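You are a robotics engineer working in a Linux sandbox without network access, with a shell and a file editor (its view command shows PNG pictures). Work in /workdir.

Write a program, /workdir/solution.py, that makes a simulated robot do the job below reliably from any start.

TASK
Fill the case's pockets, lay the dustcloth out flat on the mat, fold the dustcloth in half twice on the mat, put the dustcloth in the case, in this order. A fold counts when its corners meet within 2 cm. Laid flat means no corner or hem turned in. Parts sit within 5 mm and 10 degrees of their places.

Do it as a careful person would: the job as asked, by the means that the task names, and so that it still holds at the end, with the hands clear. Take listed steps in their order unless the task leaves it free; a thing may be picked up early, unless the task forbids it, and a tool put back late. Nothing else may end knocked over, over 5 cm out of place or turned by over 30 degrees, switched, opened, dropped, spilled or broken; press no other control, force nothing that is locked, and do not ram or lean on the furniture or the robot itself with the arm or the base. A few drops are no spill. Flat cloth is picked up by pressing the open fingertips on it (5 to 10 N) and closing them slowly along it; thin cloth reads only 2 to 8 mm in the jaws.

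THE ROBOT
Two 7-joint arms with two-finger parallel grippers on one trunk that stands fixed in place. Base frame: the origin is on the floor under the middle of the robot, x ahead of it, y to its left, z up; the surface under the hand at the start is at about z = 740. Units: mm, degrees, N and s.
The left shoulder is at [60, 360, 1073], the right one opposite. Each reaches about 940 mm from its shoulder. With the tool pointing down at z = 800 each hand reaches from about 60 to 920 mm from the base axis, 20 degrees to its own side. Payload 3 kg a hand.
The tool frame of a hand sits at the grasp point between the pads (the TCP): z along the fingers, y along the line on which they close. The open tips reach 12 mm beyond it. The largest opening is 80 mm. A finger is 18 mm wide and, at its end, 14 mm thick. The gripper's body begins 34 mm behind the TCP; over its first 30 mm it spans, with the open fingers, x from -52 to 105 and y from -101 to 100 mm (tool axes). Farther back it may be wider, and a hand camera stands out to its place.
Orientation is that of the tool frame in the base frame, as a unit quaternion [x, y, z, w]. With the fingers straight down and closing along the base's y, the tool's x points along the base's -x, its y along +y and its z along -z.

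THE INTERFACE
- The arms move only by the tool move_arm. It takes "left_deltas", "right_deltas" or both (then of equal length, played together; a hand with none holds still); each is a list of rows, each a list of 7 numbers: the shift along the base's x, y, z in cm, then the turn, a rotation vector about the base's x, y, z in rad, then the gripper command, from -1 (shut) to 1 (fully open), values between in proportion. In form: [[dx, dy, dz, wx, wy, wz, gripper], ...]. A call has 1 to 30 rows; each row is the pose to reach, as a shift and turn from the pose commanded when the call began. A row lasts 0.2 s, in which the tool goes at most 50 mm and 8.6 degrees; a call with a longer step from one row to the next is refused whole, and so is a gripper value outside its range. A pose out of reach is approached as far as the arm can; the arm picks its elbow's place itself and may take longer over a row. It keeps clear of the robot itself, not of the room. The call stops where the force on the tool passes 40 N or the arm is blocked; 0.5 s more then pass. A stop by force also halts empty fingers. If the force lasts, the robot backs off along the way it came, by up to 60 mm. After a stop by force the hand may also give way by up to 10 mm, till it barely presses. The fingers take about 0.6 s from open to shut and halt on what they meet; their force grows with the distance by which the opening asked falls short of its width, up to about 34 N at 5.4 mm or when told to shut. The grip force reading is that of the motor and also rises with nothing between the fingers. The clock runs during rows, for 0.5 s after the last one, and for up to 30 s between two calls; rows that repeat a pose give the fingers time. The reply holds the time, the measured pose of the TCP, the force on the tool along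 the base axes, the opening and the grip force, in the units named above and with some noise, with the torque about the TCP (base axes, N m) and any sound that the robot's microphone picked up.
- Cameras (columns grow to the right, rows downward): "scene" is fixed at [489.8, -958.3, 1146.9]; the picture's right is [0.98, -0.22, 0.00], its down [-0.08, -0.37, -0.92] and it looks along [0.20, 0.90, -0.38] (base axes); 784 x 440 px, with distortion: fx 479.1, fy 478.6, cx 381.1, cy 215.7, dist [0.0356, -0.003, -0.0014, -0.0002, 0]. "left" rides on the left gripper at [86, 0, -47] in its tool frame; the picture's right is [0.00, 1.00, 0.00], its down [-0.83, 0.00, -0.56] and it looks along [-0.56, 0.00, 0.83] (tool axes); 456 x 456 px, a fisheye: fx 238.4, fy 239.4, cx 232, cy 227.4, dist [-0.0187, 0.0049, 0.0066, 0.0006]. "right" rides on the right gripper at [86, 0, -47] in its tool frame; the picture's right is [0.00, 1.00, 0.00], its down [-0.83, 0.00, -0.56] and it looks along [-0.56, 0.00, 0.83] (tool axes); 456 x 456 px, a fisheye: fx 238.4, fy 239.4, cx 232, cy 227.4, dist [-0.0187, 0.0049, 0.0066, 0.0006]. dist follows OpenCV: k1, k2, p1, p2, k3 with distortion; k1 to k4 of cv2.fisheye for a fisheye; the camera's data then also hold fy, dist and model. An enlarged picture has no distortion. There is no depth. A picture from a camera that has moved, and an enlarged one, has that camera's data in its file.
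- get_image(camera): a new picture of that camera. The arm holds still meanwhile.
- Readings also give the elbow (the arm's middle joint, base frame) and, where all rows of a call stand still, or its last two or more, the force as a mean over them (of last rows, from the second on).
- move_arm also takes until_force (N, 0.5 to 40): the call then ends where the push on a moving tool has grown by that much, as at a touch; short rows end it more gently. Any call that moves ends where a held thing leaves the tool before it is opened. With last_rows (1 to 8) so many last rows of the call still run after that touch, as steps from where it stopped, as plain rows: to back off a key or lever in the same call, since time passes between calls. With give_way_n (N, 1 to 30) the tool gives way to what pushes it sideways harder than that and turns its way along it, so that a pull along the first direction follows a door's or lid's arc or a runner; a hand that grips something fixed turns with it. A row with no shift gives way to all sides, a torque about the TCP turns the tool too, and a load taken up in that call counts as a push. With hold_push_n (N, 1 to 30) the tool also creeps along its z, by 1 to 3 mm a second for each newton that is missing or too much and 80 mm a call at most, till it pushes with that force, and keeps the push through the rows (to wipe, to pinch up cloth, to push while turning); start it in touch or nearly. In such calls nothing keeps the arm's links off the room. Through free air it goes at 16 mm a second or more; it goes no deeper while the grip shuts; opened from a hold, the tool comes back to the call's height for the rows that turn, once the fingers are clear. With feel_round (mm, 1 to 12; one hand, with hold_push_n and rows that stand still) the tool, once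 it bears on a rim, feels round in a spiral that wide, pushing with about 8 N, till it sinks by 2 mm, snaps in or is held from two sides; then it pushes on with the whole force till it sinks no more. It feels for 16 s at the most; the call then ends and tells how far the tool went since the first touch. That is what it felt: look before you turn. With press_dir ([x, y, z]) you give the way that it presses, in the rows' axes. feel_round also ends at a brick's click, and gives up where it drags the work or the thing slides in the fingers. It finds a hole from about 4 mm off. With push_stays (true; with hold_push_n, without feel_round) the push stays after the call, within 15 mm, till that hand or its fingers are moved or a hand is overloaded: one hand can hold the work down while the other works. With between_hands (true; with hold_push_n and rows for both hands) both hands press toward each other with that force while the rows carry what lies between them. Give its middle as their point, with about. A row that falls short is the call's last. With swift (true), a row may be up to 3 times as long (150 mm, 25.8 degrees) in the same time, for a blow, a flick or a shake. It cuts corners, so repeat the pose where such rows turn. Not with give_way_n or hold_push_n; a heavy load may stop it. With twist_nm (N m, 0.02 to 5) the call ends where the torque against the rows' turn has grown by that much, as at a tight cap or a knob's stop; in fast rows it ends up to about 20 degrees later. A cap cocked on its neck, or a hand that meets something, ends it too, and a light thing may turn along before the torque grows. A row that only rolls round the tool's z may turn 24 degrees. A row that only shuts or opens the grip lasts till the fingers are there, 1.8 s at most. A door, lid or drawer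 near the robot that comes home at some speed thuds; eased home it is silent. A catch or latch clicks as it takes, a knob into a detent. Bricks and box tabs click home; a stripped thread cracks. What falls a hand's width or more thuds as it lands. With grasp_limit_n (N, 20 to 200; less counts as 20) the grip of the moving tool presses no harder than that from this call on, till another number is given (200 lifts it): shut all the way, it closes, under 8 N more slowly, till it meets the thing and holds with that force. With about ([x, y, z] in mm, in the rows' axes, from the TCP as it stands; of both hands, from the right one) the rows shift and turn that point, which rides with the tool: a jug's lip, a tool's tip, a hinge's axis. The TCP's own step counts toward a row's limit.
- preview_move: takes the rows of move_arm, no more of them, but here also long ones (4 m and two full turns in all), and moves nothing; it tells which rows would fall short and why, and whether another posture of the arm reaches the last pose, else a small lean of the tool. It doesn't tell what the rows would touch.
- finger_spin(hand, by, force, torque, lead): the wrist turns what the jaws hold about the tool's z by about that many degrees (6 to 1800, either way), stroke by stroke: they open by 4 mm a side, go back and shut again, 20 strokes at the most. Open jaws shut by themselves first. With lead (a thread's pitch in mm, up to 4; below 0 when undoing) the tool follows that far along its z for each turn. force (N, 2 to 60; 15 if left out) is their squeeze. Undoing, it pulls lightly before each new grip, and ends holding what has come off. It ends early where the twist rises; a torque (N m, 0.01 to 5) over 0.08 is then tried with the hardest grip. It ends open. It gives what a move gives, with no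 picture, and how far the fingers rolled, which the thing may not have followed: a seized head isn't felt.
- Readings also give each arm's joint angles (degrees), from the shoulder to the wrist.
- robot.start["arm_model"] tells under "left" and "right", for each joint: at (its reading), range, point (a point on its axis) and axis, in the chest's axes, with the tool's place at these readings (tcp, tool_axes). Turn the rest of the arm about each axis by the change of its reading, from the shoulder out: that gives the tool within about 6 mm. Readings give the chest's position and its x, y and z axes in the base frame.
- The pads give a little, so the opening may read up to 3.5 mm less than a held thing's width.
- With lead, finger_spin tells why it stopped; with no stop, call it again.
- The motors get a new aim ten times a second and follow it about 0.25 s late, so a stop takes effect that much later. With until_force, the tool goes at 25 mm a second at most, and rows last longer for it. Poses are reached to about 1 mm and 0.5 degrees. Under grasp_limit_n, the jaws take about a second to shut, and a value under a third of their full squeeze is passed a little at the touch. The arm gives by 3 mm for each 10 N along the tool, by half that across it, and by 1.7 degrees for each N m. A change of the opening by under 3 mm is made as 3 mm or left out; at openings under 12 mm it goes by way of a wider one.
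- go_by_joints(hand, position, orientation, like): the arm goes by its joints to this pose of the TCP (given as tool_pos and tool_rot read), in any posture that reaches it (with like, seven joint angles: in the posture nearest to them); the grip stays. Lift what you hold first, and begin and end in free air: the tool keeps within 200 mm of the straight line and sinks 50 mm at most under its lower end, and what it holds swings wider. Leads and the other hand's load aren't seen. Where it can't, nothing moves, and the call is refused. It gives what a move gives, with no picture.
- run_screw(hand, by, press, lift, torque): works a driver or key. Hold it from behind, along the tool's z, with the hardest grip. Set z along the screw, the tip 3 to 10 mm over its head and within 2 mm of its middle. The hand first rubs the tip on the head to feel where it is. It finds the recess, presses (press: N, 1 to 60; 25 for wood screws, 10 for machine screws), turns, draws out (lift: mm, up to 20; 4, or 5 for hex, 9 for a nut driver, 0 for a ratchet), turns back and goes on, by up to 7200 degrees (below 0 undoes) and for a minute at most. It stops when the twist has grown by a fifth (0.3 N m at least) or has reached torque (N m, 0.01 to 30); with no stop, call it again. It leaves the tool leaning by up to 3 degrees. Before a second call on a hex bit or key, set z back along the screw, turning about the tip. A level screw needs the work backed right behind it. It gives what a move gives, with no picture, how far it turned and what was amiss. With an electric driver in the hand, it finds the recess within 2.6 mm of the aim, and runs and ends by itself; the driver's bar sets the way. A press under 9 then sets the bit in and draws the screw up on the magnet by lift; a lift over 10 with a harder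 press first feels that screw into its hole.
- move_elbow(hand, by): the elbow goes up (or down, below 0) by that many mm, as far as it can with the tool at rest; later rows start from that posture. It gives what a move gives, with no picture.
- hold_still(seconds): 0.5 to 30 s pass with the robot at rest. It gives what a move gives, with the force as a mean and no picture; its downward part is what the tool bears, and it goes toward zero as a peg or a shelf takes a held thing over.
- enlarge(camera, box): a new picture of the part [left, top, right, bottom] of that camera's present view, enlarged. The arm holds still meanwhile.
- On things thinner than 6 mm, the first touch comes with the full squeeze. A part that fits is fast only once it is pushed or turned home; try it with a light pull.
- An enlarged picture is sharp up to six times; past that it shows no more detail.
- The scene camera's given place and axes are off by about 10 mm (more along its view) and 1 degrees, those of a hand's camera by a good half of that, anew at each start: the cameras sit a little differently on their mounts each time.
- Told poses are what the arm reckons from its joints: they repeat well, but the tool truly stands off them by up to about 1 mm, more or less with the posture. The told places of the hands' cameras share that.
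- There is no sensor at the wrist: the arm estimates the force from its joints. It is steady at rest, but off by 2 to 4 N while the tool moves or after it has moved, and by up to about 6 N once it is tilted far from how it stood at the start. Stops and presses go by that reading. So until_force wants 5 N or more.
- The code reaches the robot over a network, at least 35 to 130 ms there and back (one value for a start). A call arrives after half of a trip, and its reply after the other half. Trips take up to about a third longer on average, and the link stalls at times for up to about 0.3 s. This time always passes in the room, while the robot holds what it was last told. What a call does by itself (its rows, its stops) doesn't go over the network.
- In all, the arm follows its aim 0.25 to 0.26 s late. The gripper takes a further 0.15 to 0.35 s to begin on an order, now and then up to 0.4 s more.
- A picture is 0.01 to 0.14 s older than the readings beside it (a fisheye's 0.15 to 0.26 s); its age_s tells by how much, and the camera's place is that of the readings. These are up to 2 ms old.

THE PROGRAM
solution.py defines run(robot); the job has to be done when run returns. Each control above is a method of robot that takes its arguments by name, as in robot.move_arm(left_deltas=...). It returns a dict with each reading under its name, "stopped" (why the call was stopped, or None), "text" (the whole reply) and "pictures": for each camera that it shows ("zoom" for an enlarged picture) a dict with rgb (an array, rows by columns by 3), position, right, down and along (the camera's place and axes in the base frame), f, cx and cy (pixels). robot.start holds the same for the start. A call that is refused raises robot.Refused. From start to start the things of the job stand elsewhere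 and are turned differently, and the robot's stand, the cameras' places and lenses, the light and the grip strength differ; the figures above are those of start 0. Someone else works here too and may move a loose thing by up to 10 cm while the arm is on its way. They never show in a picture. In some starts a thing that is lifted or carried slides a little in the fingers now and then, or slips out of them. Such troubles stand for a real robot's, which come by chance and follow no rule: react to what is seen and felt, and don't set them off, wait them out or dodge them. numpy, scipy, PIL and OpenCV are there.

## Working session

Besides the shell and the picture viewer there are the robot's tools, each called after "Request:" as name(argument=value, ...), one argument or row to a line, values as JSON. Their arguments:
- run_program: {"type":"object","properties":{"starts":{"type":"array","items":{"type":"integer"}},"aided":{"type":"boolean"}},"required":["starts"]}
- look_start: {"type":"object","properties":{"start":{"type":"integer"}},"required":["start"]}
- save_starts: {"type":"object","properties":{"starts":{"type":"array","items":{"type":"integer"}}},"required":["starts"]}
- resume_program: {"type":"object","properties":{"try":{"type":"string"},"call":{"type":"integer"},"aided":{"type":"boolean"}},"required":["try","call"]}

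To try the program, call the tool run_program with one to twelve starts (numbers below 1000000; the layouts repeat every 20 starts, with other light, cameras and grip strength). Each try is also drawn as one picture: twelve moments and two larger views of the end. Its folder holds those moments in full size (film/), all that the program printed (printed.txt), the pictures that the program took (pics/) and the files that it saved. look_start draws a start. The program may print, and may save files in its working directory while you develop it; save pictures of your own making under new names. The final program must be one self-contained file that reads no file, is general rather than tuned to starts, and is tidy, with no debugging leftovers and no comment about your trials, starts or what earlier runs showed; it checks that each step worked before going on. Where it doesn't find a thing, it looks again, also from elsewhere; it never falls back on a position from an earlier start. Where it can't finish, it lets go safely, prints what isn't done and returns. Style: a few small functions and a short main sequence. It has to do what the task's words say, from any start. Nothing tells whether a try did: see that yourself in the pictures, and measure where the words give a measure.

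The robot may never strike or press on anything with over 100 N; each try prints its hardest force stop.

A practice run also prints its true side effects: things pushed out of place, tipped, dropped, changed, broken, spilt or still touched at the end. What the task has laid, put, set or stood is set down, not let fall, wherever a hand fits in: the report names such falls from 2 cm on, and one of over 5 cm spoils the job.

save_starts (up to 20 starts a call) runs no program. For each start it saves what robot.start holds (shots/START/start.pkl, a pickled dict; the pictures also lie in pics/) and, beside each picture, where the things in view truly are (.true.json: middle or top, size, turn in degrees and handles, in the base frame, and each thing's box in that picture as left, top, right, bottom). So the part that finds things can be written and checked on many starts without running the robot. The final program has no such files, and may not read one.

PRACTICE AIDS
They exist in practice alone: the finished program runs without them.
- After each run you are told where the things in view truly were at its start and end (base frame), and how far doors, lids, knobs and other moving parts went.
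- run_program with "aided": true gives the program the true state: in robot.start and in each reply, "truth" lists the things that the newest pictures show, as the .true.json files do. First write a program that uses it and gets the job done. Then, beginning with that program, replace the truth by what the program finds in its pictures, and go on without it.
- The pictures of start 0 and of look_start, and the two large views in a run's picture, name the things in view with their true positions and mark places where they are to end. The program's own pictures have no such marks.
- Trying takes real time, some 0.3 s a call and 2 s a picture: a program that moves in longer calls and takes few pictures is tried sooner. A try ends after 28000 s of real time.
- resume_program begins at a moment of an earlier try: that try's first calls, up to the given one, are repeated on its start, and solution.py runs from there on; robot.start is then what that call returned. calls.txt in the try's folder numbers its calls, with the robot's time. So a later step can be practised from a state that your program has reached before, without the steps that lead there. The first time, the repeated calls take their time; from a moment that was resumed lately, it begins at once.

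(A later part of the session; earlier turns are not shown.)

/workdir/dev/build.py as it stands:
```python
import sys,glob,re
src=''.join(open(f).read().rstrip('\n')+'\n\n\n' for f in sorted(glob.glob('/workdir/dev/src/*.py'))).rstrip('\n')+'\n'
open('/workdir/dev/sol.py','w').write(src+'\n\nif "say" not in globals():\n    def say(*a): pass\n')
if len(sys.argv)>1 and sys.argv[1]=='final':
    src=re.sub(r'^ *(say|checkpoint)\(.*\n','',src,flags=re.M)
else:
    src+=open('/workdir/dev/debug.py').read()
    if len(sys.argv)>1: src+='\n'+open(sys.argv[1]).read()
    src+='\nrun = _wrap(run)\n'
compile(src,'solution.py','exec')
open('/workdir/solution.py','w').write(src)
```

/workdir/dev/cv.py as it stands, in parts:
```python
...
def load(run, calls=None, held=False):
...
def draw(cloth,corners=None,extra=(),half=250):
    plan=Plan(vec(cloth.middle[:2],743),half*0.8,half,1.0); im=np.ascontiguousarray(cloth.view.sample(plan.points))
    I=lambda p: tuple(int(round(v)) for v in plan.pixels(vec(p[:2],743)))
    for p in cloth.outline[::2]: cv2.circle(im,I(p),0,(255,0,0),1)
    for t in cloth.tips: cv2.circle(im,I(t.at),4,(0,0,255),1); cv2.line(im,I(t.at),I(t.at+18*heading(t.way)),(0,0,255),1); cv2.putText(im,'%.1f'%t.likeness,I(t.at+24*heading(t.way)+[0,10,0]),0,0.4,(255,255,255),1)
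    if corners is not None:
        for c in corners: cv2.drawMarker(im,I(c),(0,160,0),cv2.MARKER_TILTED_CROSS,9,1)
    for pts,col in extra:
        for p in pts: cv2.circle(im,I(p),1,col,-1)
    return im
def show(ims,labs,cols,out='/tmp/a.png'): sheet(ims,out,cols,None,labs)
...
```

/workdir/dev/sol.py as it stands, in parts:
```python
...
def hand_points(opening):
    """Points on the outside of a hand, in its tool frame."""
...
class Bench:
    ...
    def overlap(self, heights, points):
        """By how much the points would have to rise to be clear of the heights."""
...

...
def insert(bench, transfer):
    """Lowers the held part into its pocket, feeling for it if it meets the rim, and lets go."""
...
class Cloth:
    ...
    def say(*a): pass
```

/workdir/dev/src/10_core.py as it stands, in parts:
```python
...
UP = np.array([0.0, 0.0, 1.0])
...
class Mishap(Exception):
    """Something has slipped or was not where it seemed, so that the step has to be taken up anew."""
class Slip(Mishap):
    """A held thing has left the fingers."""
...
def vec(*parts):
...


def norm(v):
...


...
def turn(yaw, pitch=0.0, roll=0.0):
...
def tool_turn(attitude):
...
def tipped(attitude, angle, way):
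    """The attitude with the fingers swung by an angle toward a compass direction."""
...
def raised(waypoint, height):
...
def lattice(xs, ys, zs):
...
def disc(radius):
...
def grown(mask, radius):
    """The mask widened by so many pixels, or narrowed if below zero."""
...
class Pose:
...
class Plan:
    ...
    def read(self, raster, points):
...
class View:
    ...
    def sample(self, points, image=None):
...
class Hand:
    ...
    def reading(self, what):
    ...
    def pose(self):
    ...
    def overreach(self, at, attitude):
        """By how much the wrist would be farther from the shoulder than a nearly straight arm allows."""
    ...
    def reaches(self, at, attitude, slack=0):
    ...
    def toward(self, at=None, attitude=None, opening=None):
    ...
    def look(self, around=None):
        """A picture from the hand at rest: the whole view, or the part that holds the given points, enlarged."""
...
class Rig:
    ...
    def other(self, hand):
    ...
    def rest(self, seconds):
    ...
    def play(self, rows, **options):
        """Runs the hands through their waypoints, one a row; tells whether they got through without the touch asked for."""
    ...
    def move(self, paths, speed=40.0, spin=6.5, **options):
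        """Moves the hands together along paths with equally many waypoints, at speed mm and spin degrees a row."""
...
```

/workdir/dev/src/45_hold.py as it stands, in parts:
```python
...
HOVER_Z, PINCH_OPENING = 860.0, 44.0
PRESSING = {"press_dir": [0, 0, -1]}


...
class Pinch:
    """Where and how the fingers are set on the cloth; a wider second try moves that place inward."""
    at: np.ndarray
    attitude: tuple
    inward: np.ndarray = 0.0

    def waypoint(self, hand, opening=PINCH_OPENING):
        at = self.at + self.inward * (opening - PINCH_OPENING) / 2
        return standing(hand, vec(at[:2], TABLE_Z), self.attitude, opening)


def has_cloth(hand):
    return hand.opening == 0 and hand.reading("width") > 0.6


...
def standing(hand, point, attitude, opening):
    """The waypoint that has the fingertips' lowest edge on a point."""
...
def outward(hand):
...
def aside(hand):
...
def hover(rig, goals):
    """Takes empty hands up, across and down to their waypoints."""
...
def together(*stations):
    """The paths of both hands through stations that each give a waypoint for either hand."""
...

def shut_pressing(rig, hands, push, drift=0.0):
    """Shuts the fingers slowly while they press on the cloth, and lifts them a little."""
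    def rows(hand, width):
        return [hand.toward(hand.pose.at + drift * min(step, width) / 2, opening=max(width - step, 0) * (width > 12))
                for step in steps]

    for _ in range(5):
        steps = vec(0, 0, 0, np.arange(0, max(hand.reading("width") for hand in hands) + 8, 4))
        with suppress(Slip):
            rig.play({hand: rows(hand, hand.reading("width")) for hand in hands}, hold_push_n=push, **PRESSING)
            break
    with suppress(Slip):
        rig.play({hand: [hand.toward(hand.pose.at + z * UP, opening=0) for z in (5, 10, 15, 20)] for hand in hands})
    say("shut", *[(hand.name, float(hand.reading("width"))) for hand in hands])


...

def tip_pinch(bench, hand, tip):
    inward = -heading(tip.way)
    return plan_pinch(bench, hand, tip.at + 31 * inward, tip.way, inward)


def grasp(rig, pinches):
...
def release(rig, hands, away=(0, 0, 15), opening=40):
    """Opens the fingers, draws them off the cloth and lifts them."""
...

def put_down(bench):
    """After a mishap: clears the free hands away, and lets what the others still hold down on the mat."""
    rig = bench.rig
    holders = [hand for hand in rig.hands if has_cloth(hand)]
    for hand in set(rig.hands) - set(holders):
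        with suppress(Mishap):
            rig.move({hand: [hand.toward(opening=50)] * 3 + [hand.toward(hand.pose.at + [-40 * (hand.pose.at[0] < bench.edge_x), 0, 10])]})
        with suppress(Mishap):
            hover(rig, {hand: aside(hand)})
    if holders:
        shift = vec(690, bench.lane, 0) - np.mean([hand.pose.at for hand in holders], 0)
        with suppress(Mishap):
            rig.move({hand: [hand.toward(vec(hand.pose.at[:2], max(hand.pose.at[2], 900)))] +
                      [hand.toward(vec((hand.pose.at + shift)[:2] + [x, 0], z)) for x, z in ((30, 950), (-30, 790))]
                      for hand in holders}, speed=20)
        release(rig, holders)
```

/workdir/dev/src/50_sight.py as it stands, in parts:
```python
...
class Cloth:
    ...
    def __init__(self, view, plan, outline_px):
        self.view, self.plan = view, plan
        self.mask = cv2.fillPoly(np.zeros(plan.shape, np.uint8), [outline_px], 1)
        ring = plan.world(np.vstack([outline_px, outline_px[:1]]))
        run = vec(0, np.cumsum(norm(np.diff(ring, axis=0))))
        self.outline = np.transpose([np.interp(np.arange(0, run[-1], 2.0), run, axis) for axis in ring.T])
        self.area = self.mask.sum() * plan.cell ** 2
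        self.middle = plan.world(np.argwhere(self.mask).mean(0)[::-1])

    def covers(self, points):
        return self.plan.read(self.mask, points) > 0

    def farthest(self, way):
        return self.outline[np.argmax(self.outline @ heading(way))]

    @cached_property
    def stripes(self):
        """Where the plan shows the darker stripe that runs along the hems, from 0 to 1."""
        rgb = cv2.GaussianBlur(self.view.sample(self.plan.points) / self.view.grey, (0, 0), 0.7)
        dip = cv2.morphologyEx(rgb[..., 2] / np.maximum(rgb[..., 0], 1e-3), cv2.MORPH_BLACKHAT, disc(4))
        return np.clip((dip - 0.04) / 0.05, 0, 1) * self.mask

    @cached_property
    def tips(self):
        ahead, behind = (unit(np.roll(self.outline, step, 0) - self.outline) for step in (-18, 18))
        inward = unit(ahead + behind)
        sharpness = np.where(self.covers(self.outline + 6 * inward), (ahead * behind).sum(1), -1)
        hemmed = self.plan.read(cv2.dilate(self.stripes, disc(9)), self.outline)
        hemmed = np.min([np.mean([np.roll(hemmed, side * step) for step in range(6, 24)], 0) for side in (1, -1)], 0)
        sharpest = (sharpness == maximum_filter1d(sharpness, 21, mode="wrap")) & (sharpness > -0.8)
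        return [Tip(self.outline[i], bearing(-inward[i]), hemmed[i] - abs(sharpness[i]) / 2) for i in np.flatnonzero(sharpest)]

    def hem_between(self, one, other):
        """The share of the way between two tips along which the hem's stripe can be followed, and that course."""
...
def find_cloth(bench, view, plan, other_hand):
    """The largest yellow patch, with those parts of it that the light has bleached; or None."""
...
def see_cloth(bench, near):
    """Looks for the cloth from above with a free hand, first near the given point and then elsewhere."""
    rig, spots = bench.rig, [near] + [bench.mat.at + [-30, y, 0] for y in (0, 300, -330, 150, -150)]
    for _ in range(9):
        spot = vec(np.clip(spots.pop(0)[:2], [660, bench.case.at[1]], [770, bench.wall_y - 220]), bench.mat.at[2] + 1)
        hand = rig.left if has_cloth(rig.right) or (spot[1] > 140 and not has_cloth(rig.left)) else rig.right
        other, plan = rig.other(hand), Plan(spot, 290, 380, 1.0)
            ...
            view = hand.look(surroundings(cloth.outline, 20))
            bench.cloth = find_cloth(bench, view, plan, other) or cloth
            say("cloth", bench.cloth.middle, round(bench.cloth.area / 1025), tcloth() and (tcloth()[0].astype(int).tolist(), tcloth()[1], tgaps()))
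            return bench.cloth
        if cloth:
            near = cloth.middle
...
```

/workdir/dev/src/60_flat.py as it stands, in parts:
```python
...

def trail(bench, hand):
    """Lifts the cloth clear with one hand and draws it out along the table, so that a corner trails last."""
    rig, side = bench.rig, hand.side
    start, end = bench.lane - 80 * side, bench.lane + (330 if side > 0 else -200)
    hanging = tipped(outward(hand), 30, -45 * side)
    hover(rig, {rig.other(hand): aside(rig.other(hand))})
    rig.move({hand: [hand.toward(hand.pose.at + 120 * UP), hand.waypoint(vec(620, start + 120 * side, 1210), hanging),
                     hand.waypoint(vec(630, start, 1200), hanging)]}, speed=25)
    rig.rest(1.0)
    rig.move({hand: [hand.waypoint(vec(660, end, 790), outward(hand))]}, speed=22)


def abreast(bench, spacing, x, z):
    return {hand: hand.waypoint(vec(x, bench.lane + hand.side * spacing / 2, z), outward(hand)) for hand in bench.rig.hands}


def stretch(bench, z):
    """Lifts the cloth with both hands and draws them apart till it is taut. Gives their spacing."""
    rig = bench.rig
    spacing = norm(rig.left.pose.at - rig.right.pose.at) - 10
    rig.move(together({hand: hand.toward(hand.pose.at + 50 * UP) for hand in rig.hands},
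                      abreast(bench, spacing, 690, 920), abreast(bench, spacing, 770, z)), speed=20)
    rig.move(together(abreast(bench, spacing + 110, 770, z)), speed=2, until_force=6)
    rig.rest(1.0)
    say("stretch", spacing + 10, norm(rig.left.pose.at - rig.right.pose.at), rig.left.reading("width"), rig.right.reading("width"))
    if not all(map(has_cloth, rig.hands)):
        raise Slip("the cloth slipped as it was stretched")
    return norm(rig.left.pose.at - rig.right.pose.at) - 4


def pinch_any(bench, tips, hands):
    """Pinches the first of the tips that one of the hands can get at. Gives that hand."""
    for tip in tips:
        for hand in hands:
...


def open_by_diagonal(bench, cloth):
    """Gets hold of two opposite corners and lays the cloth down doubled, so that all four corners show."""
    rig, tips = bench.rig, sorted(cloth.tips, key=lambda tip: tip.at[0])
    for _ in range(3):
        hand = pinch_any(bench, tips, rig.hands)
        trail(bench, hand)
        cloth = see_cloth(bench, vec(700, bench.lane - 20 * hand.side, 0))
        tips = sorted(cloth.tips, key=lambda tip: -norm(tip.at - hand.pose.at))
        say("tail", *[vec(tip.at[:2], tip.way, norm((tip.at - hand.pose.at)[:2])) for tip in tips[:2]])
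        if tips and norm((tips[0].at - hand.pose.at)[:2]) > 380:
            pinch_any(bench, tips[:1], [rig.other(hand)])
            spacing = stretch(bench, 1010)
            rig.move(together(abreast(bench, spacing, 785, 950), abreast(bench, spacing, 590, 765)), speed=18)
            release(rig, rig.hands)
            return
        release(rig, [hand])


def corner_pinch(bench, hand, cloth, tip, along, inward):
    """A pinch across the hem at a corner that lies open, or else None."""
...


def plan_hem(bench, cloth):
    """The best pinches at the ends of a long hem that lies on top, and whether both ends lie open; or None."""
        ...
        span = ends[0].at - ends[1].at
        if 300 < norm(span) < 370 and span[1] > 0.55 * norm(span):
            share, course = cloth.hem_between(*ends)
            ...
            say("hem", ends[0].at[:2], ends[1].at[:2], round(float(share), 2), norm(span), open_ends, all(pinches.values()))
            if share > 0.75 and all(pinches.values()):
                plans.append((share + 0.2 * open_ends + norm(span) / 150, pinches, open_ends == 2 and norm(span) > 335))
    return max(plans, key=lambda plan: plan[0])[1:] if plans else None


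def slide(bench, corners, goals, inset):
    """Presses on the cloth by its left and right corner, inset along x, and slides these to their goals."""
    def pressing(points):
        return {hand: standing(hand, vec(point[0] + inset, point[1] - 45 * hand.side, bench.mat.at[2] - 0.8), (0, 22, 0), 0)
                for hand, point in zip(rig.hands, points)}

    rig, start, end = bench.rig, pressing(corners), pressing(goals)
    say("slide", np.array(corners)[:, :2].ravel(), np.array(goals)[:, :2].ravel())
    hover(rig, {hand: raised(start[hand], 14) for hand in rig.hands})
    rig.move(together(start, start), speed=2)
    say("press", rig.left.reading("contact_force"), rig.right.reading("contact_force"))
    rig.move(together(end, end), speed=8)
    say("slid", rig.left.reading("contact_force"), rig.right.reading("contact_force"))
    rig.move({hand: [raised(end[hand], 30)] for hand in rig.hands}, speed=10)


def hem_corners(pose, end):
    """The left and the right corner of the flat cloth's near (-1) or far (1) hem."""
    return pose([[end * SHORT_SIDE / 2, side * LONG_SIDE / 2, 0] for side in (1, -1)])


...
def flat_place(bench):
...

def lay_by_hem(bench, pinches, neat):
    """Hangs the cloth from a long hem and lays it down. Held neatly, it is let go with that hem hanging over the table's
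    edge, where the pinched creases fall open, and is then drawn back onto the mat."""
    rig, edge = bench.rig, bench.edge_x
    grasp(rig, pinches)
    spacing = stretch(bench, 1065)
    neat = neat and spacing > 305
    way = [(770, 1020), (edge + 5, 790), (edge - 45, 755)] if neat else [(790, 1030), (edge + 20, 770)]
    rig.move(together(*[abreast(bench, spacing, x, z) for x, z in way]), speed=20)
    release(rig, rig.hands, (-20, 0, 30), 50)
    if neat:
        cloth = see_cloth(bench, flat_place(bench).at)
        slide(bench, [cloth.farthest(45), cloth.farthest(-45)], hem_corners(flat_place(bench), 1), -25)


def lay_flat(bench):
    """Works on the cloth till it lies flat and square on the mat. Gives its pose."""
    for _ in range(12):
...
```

```bash
cd /workdir && cat > dev/sub.py <<'EOF'
def sub(path, old, new):
    path='/workdir/dev/src/'+path
    s=open(path).read(); assert s.count(old)==1,(path,old,s.count(old)); open(path,'w').write(s.replace(old,new))
def between(path, a, b, new):
    path='/workdir/dev/src/'+path
    s=open(path).read(); i=s.index(a); j=s.index(b,i+1) if b else len(s); open(path,'w').write(s[:i]+new+s[j:])
EOF
python3 - <<'EOF'
import sys; sys.path.insert(0,'dev')
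from sub import *
sub('45_hold.py','''    """Where and how the fingers are set on the cloth; a wider second try moves that place inward."""
    at: np.ndarray
    attitude: tuple
    inward: np.ndarray = 0.0
''','''    """Where and how the fingers are set on the cloth, or astride it; a wider second try moves that place inward."""
    at: np.ndarray
    attitude: tuple
    inward: np.ndarray = 0.0
    astride: bool = False
''')
between('45_hold.py','def shut_pressing','def tip_pinch','''def shut_slowly(rig, hands, push, drift=0.0):
    """Shuts the fingers while they press on the cloth, or only skim the bench if there is no push, and lifts them a little."""
    def rows(hand, width):
        return [hand.toward(hand.pose.at + drift * min(step, width) / 2 + (0 if push else 0.3) * UP,
                            opening=max(width - step, 0) * (width > 12)) for step in steps]

    for _ in range(5):
        steps = vec(0, 0, 0, np.arange(0, max(hand.reading("width") for hand in hands) + 8, 4))
        try:
            rig.play({hand: rows(hand, hand.reading("width")) for hand in hands}, **pressing(push))
            break
        except Mishap as mishap:
            push *= isinstance(mishap, Slip)
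    with suppress(Slip):
        rig.play({hand: [hand.toward(hand.pose.at + z * UP, opening=0) for z in (5, 10, 15, 20)] for hand in hands})
    say("shut", push, *[(hand.name, float(hand.reading("width"))) for hand in hands])


def pinch(rig, pinches):
    """Pinches the cloth with hands that are already over their places, and again more widely where one gets none."""
    for opening in PINCH_OPENING, 54, 64:
        goals = {hand: place.waypoint(hand, opening) for hand, place in pinches.items() if not has_cloth(hand)}
        rig.move({hand: [raised(goal, 22)] * 3 + [raised(goal, 10)] for hand, goal in goals.items()}, speed=15)
        for astride in {pinches[hand].astride for hand in goals}:
            hands = [hand for hand in goals if pinches[hand].astride == astride]
            rig.move({hand: [raised(goals[hand], -2)] for hand in hands}, speed=1.5, until_force=6)
            say("touch", astride, *[hand.pose.at[2] - goals[hand][2] for hand in hands])
            shut_slowly(rig, hands, 0 if astride else 9)
        if all(map(has_cloth, pinches)):
            return
    raise Mishap("the cloth would not be pinched")


def plan_pinch(bench, hand, at, way, inward):
    """A pinch with the camera side toward a compass direction, or as near to it as reach and room allow, or None."""
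    heights = bench.heights(6)
    for twist in 0, 20, -20, 180, 40, -40, 160, 200, 140, 220:
        pads = np.array([Pose(at, turn(way + twist))(lattice([-6, 0, 6], [24 * side, 30 * side], [0])) for side in (1, -1)])
        for lean in 0, 12, 24, -15:
            place = Pinch(at, (way + twist, lean, 0), inward, bench.cloth.covers(pads).mean(1).max() < 0.3)
            low = raised(place.waypoint(hand), 6)
            hull = Pose(low[:3], tool_turn(low[3:6]))(hand_points(PINCH_OPENING))
            on_table = pads[..., 0].min() > bench.edge_x + 3 and at[1] < bench.wall_y - 130
            if on_table and hand.reaches(low[:3], low[3:6], 5) and bench.overlap(heights, hull) <= 0:
                return place
    return None


''')
sub('45_hold.py','''PRESSING = {"press_dir": [0, 0, -1]}
''','')
sub('45_hold.py','''def has_cloth(hand):''','''def pressing(push):
    return {"hold_push_n": push, "press_dir": [0, 0, -1]} if push else {}


def has_cloth(hand):''')
between('45_hold.py','def put_down',None,'''def put_down(bench):
    """After a mishap: clears the free hands away, and lets what the others still hold down on the mat."""
    rig = bench.rig
    holders = [hand for hand in rig.hands if has_cloth(hand)]
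    for hand in set(rig.hands) - set(holders):
        with suppress(Mishap):
            back = [-40 * (hand.pose.at[0] < bench.edge_x), 0, 10]
            rig.move({hand: [hand.toward(opening=50)] * 3 + [hand.toward(hand.pose.at + back, opening=50)]})
        with suppress(Mishap):
            hover(rig, {hand: aside(hand)})
    if any(hand.pose.at[2] > 800 or hand.pose.at[0] < bench.edge_x + 15 for hand in holders):
        shift = vec(690, bench.lane, 0) - np.mean([hand.pose.at for hand in holders], 0)
        with suppress(Mishap):
            rig.move({hand: [hand.toward(vec(hand.pose.at[:2], max(hand.pose.at[2], 900)))] +
                      [hand.toward(vec((hand.pose.at + shift)[:2] + [x, 0], z)) for x, z in ((60, 980), (-70, 790))]
                      for hand in holders}, speed=20)
    if holders:
        with suppress(Mishap):
            release(rig, holders)
''')
sub('70_fold.py','shut_pressing(','shut_slowly(')
between('60_flat.py','def trail','def pinch_any','''def trail(bench, hand):
    """Lifts the cloth clear with one hand and draws it out along the table, so that a corner trails last."""
    rig, side = bench.rig, hand.side
    start, end = bench.lane - 150 * side, bench.lane + (350 if side > 0 else -200)
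    hanging = tipped(outward(hand), 30, -45 * side)
    hover(rig, {rig.other(hand): aside(rig.other(hand))})
    rig.move({hand: [hand.toward(hand.pose.at + 120 * UP), hand.waypoint(vec(660, start + 200 * side, 1210), hanging),
                     hand.waypoint(vec(670, start, 1195), hanging)]}, speed=30)
    rig.rest(0.5)
    rig.move({hand: [hand.waypoint(vec(670, end, 785), outward(hand))]}, speed=25)


def abreast(bench, spacing, x, z):
    """Both hands side by side across the lane, leaning forward as far as that reach needs."""
    return {hand: hand.waypoint(vec(x, bench.lane + hand.side * spacing / 2, z),
                                tipped(outward(hand) + [0, 8, 0], np.clip((x - 740) / 4.5, 0, 28), 0)) for hand in bench.rig.hands}


def stretch(bench, x, z):
    """Lifts the cloth with both hands and draws them apart till it is taut. Gives their spacing."""
    rig = bench.rig
    spacing = norm(rig.left.pose.at - rig.right.pose.at) - 10
    rig.move(together({hand: hand.toward(hand.pose.at + 50 * UP) for hand in rig.hands},
                      abreast(bench, spacing, 690, 940), abreast(bench, spacing, x, z)), speed=24)
    rig.move(together(abreast(bench, 470, x, z)), speed=2.5, until_force=6)
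    rig.rest(0.5)
    say("stretch", spacing + 10, norm(rig.left.pose.at - rig.right.pose.at), rig.left.reading("width"), rig.right.reading("width"))
    if not all(map(has_cloth, rig.hands)):
        raise Slip("the cloth slipped as it was stretched")
    return norm(rig.left.pose.at - rig.right.pose.at) - 4


''')
between('60_flat.py','def open_by_diagonal','def corner_pinch','''def open_by_diagonal(bench, cloth):
    """Gets hold of two opposite corners and lays the cloth down doubled, so that all four corners show."""
    rig, tips = bench.rig, sorted(cloth.tips, key=lambda tip: -tip.likeness)
    for enough in 395, 375, 350:
        hand = pinch_any(bench, tips, rig.hands)
        trail(bench, hand)
        cloth = see_cloth(bench, vec(700, bench.lane - 20 * hand.side, 0))
        tips = sorted(cloth.tips, key=lambda tip: -norm(tip.at - hand.pose.at) - 20 * tip.likeness)
        say("tail", *[vec(tip.at[:2], tip.way, norm((tip.at - hand.pose.at)[:2]), tip.likeness) for tip in tips[:2]])
        if tips and norm((tips[0].at - hand.pose.at)[:2]) > enough:
            pinch_any(bench, tips[:1], [rig.other(hand)])
            spacing = stretch(bench, 850, 1010)
            rig.move(together(abreast(bench, spacing, 860, 960), abreast(bench, spacing, 600, 765)), speed=18)
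            release(rig, rig.hands)
            return
        release(rig, [hand])


''')
sub('60_flat.py','''        if 300 < norm(span) < 370 and''','''        if 298 < norm(span) < 370 and''')
sub('60_flat.py','''            if share > 0.75 and all(pinches.values()):
                plans.append((share + 0.2 * open_ends + norm(span) / 150, pinches, open_ends == 2 and norm(span) > 335))
''','''            if share > 0.7 and all(pinches.values()):
                merit = 3 * share + 0.2 * open_ends + norm(span) / 150 - course[:, 0].mean() / 600
                plans.append((merit, pinches, open_ends == 2 and norm(span) > 325))
''')
between('60_flat.py','def slide(','def hem_corners','''def slide(bench, corners, goals, inset):
    """Presses on the cloth by its left and right corner, inset along x, and slides these to their goals."""
    def pressing_by(points):
        return {hand: standing(hand, vec(point[0] + inset, point[1] - 45 * hand.side, bench.mat.at[2] - 0.8), (0, 22, 0), 0)
                for hand, point in zip(rig.hands, points)}

    rig = bench.rig
    start, end = pressing_by(corners), pressing_by(goals)
    say("slide", np.array(corners)[:, :2].ravel(), np.array(goals)[:, :2].ravel())
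    hover(rig, {hand: raised(start[hand], 14) for hand in rig.hands})
    rig.move(together(start, start), speed=2)
    say("press", rig.left.reading("contact_force"), rig.right.reading("contact_force"))
    rig.move(together(end, end), speed=8)
    say("slid", rig.left.reading("contact_force"), rig.right.reading("contact_force"))
    rig.move({hand: [raised(end[hand], 30)] for hand in rig.hands}, speed=10)


''')
between('60_flat.py','def lay_by_hem','def lay_flat','''def lay_by_hem(bench, pinches, neat):
    """Hangs the cloth from a long hem and lays it down. Held neatly, it is let go with that hem hanging over the table's
    edge, where the pinched creases fall open, and is then drawn back onto the mat. Otherwise the free hem is laid nearest."""
    rig, edge = bench.rig, bench.edge_x
    grasp(rig, pinches)
    spacing = stretch(bench, 820 if neat else edge + 40, 1065)
    if neat and spacing > 305:
        rig.move(together(*[abreast(bench, spacing, x, z) for x, z in ((820, 1020), (edge + 5, 790), (edge - 45, 755))]), speed=20)
        release(rig, rig.hands, (-20, 0, 30), 50)
        cloth = see_cloth(bench, flat_place(bench).at)
        slide(bench, [cloth.farthest(45), cloth.farthest(-45)], hem_corners(flat_place(bench), 1), -25)
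    else:
        rig.move(together(*[abreast(bench, spacing, x, z) for x, z in ((edge + 10, 1040), (edge + 305, 780))]), speed=20)
        release(rig, rig.hands)


''')
# a second, tighter picture for the stripes
sub('50_sight.py','''        self.view, self.plan = view, plan
''','''        self.views, self.plan = [view], plan
''')
between('50_sight.py','    @cached_property\n    def stripes','    @cached_property\n    def tips','''    @cached_property
    def stripes(self):
        """Where the plan shows the darker stripe that runs along the hems, from 0 to 1."""
        def dips(view):
            rgb = cv2.GaussianBlur(view.sample(self.plan.points) / view.grey, (0, 0), 0.7)
            pale = np.where(grown(rgb[..., 0] > 0, -3), rgb[..., 2] / np.maximum(rgb[..., 0], 1e-3), 0)
            return cv2.morphologyEx(pale, cv2.MORPH_BLACKHAT, disc(4))

        return np.clip((np.max([dips(view) for view in self.views], 0) - 0.04) / 0.05, 0, 1) * self.mask

''')
sub('50_sight.py','''            bench.cloth = find_cloth(bench, view, plan, other) or cloth
''','''            bench.cloth = find_cloth(bench, view, plan, other) or cloth
            if not has_cloth(other):
                bench.cloth.views.append(hand.look(cloth.middle + 0.4 * (cloth.outline - cloth.middle)))
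''')
EOF
sed -i 's/cloth.view.sample/cloth.views[0].sample/' dev/cv.py
python3 dev/build.py && python3 - <<'EOF'
import sys; sys.path.insert(0,'dev')
from cv import *
for s,bench,cloth,c in load('110_start2',[338]):
    for x,z,sp in ((850,1010,470),(860,960,435),(600,765,435),(820,1065,345),(835,780,330),(540,1040,330),(485,755,340)):
        print(x,z,[round(h.overreach(w[:3],w[3:6])) for h,w in abreast(bench,sp,x,z).items()],[round(bench.overlap(bench.heights(6),Pose(w[:3],tool_turn(w[3:6]))(hand_points(0)))) for h,w in abreast(bench,sp,x,z).items()], [w[3:6].round() for w in abreast(bench,sp,x,z).values()])
    L=bench.rig.left; print(L.overreach(vec(670,-180,1195),tipped(outward(L),30,-45)))
for run,calls in (('110_start1',[373,429,634,701]),('110_start5',[319,384,565]),('110_start2',[338,355]),('110_start0',[372,462,499,708])):
  for s,bench,cloth,c in load(run,calls):
    bench.cloth=cloth; p=plan_hem(bench,cloth)
    print(run,s['call'],p and ([(h.name,q.at[:2].round().tolist(),np.round(q.attitude[:2]).tolist(),bool(q.astride)) for h,q in p[0].items()],p[1]))
EOF
```

```text
850 1010 [-47, -59] [-249, -215] [array([ 90.,   8., -24.]), array([-90.,   8.,  24.])]
860 960 [-44, -57] [-199, -191] [array([ 90.,   8., -27.]), array([-90.,   8.,  27.])]
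600 765 [-202, -219] [-9, -9] [array([90.,  8.,  0.]), array([-90.,   8.,   0.])]
820 1065 [-25, -42] [-305, -305] [array([ 90.,   8., -18.]), array([-90.,   8.,  18.])]
835 780 [-27, -44] [-20, -20] [array([ 90.,   8., -21.]), array([-90.,   8.,  21.])]
540 1040 [-211, -235] [-284, -284] [array([90.,  8.,  0.]), array([-90.,   8.,   0.])]
485 755 [-281, -308] [1, 1] [array([90.,  8.,  0.]), array([-90.,   8.,   0.])]
-14.704582715494553
110_start1 373 None
110_start1 429 ([('left', [568.0, 134.0], [115.0, 0.0], True), ('right', [740.0, -74.0], [-53.0, 0.0], False)], False)
110_start1 634 ([('left', [702.0, 16.0], [60.0, 0.0], False), ('right', [577.0, -225.0], [-100.0, 0.0], True)], False)
110_start1 701 ([('left', [705.0, 158.0], [46.0, 0.0], False), ('right', [699.0, -127.0], [-85.0, 0.0], False)], False)
110_start5 319 None
110_start5 384 ([('left', [548.0, 115.0], [181.0, 0.0], False), ('right', [549.0, -183.0], [-166.0, 0.0], False)], False)
110_start5 565 ([('left', [591.0, 188.0], [102.0, 0.0], True), ('right', [729.0, -76.0], [-57.0, 0.0], False)], False)
110_start2 338 ([('left', [593.0, 146.0], [146.0, 0.0], False), ('right', [719.0, -91.0], [-45.0, 0.0], False)], False)
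110_start2 355 ([('left', [735.0, 143.0], [88.0, 0.0], False), ('right', [753.0, -188.0], [-87.0, 0.0], False)], np.True_)
110_start0 372 ([('left', [729.0, 28.0], [51.0, 0.0], False), ('right', [580.0, -220.0], [-68.0, 0.0], True)], False)
110_start0 462 ([('left', [572.0, 181.0], [86.0, 0.0], True), ('right', [694.0, -96.0], [-54.0, 0.0], False)], False)
110_start0 499 ([('left', [711.0, 97.0], [90.0, 0.0], False), ('right', [716.0, -203.0], [-86.0, 0.0], False)], np.True_)
110_start0 708 ([('left', [727.0, 21.0], [54.0, 0.0], False), ('right', [592.0, -247.0], [-118.0, 0.0], True)], False)
```

```bash
cd /workdir && sed -i 's/((edge + 10, 1040), (edge + 305, 780))/((edge + 10, 1018), (edge + 305, 780))/' dev/src/60_flat.py && cat > dev/x0.py <<'EOF'
MAX_REAL=1700
EOF
python3 dev/build.py dev/x0.py && python3 -m pyflakes solution.py 2>/dev/null | head; python3 -c "import ast;ast.parse(open('solution.py').read())"
```

```text
(no output)
```

Request:
run_program(
  starts=[3,6,7,11],
  aided=true,
)

```text
start 3: the program ran to its end; ended at 1104 s after 508 calls; force stops 1, the hardest at 40 N; side effects: none; picture: runs/111_start3/film.png
truly, at the start (base frame, mm): grease pot middle [860.0, -196.0, 763.0], turned -108.0 degrees; thread lock bottle middle [654.0, 113.0, 782.0], turned -171.0 degrees; tape roll middle [772.0, -125.0, 754.0], turned -140.0 degrees; wax stick middle [701.0, -183.0, 773.0], turned -90.0 degrees; bit box middle [622.0, 34.0, 756.0], turned 163.0 degrees; short screwdriver middle [733.0, 13.0, 756.0], turned 178.0 degrees; dustcloth middle [698.0, 352.0, 761.0], its own corners [[609.0, 356.0, 741.0], [687.0, 277.0, 742.0], [727.0, 260.0, 741.0], [761.0, 471.0, 742.0]], 24% lying open; mat top [745.0, -50.0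, 742.0], turned -90.0 degrees; case top [676.0, -410.0, 744.0], turned -90.0 degrees; blue kit case middle [750.0, -410.0, 763.0], turned -90.0 degrees
truly, at the end (base frame, mm): grease pot middle [909.0, -331.0, 793.0], turned -132.0 degrees; thread lock bottle middle [911.0, -404.0, 812.0], turned 140.0 degrees; tape roll middle [835.0, -334.0, 784.0], turned -7.0 degrees; wax stick middle [831.0, -406.0, 803.0], turned -118.0 degrees; bit box middle [828.0, -483.0, 786.0], turned 88.0 degrees; short screwdriver middle [907.0, -485.0, 794.0], turned 138.0 degrees; dustcloth middle [719.0, -31.0, 743.0], its own corners [[561.0, -197.0, 743.0], [598.0, 140.0, 758.0], [876.0, 139.0, 743.0], [827.0, -192.0, 752.0]], 98% lying open; mat top [745.0, -50.0, 742.0], turned -90.0 degrees; case top [693.0, -406.0, 744.0], turned -93.0 degrees; blue kit case middle [767.0, -409.0, 763.0], turned -93.0 degrees
Not done: the dustcloth is not folded and in the case (the dustcloth could not be laid flat).

start 6: the program ran to its end; ended at 433 s after 252 calls; force stops 0; side effects: none; picture: runs/111_start6/film.png
truly, at the start (base frame, mm): grease pot middle [594.0, -171.0, 763.0], turned 162.0 degrees; thread lock bottle middle [871.0, -150.0, 782.0], turned -91.0 degrees; tape roll middle [693.0, 76.0, 754.0], turned 87.0 degrees; wax stick middle [816.0, -7.0, 773.0], turned 95.0 degrees; bit box middle [779.0, -149.0, 756.0], turned -94.0 degrees; short screwdriver middle [686.0, -51.0, 756.0], turned -143.0 degrees; dustcloth middle [698.0, 323.0, 762.0], its own corners [[623.0, 350.0, 741.0], [699.0, 256.0, 742.0], [743.0, 237.0, 741.0], [730.0, 416.0, 741.0]], 20% lying open; mat top [745.0, -50.0, 742.0], turned -90.0 degrees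; case top [676.0, -410.0, 744.0], turned -90.0 degrees; blue kit case middle [750.0, -410.0, 763.0], turned -90.0 degrees
truly, at the end (base frame, mm): grease pot middle [881.0, -300.0, 793.0], turned -160.0 degrees; thread lock bottle middle [889.0, -373.0, 812.0], turned -97.0 degrees; tape roll middle [805.0, -310.0, 784.0], turned 29.0 degrees; wax stick middle [826.0, -206.0, 752.0], turned -11.0 degrees; bit box middle [809.0, -459.0, 786.0], turned -89.0 degrees; short screwdriver middle [887.0, -455.0, 794.0], turned 140.0 degrees; dustcloth middle [698.0, 323.0, 762.0], its own corners [[623.0, 350.0, 741.0], [699.0, 256.0, 742.0], [743.0, 237.0, 741.0], [730.0, 416.0, 741.0]], 20% lying open; mat top [745.0, -50.0, 742.0], turned -90.0 degrees; case top [670.0, -392.0, 744.0], turned -88.0 degrees; blue kit case middle [744.0, -390.0, 763.0], turned -88.0 degrees
Not done: the pockets are not filled and the dustcloth is not stowed (not in its pocket: wax stick).

start 7: the program ran to its end; ended at 784 s after 386 calls; force stops 0; side effects: none; picture: runs/111_start7/film.png
truly, at the start (base frame, mm): grease pot middle [605.0, 85.0, 763.0], turned -134.0 degrees; thread lock bottle middle [841.0, -214.0, 782.0], turned 127.0 degrees; tape roll middle [810.0, 33.0, 754.0], turned 55.0 degrees; wax stick middle [738.0, -208.0, 773.0], turned 163.0 degrees; bit box middle [692.0, 34.0, 756.0], turned 103.0 degrees; short screwdriver middle [667.0, -113.0, 756.0], turned -175.0 degrees; dustcloth middle [719.0, 287.0, 761.0], its own corners [[634.0, 301.0, 741.0], [721.0, 218.0, 742.0], [778.0, 198.0, 741.0], [763.0, 420.0, 742.0]], 25% lying open; mat top [745.0, -50.0, 742.0], turned -90.0 degrees; case top [676.0, -410.0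, 744.0], turned -90.0 degrees; blue kit case middle [750.0, -410.0, 763.0], turned -90.0 degrees
truly, at the end (base frame, mm): grease pot middle [889.0, -327.0, 793.0], turned 165.0 degrees; thread lock bottle middle [894.0, -399.0, 812.0], turned 116.0 degrees; tape roll middle [814.0, -333.0, 784.0], turned -178.0 degrees; wax stick middle [813.0, -405.0, 803.0], turned 128.0 degrees; bit box middle [814.0, -484.0, 786.0], turned 91.0 degrees; short screwdriver middle [891.0, -481.0, 794.0], turned 140.0 degrees; dustcloth middle [668.0, -428.0, 750.0], its own corners [[587.0, -362.0, 745.0], [605.0, -360.0, 745.0], [616.0, -369.0, 755.0], [583.0, -359.0, 752.0]], 25% lying open; mat top [745.0, -50.0, 742.0], turned -90.0 degrees; case top [676.0, -410.0, 744.0], turned -90.0 degrees; blue kit case middle [750.0, -410.0, 763.0], turned -90.0 degrees

start 11: the program crashed; ended at 1476 s after 653 calls; force stops 1, the hardest at 40 N; side effects: dust cloth is still touched; picture: runs/111_start11/film.png
truly, at the start (base frame, mm): grease pot middle [776.0, 33.0, 763.0], turned 27.0 degrees; thread lock bottle middle [861.0, 14.0, 782.0], turned -142.0 degrees; tape roll middle [741.0, 109.0, 754.0], turned -172.0 degrees; wax stick middle [812.0, 191.0, 773.0], turned 12.0 degrees; bit box middle [784.0, -101.0, 756.0], turned 19.0 degrees; short screwdriver middle [687.0, 9.0, 756.0], turned -172.0 degrees; dustcloth middle [796.0, 403.0, 764.0], its own corners [[728.0, 447.0, 741.0], [775.0, 338.0, 742.0], [814.0, 303.0, 741.0], [883.0, 503.0, 743.0]], 24% lying open; mat top [745.0, 50.0, 742.0], turned -90.0 degrees; case top [676.0, -310.0, 744.0], turned -90.0 degrees; blue kit case middle [750.0, -310.0, 763.0], turned -90.0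 degrees
truly, at the end (base frame, mm): grease pot middle [888.0, -228.0, 793.0], turned -65.0 degrees; thread lock bottle middle [894.0, -300.0, 812.0], turned 173.0 degrees; tape roll middle [814.0, -234.0, 784.0], turned 179.0 degrees; wax stick middle [814.0, -306.0, 803.0], turned -83.0 degrees; bit box middle [813.0, -385.0, 786.0], turned -90.0 degrees; short screwdriver middle [891.0, -382.0, 794.0], turned 150.0 degrees; dustcloth middle [663.0, 290.0, 751.0], its own corners [[653.0, 278.0, 744.0], [722.0, 156.0, 743.0], [611.0, 136.0, 746.0], [685.0, 363.0, 741.0]], 38% lying open; mat top [745.0, 50.0, 742.0], turned -90.0 degrees; case top [676.0, -311.0, 744.0], turned -90.0 degrees; blue kit case middle [750.0, -311.0, 763.0], turned -90.0 degrees
dev limit
```

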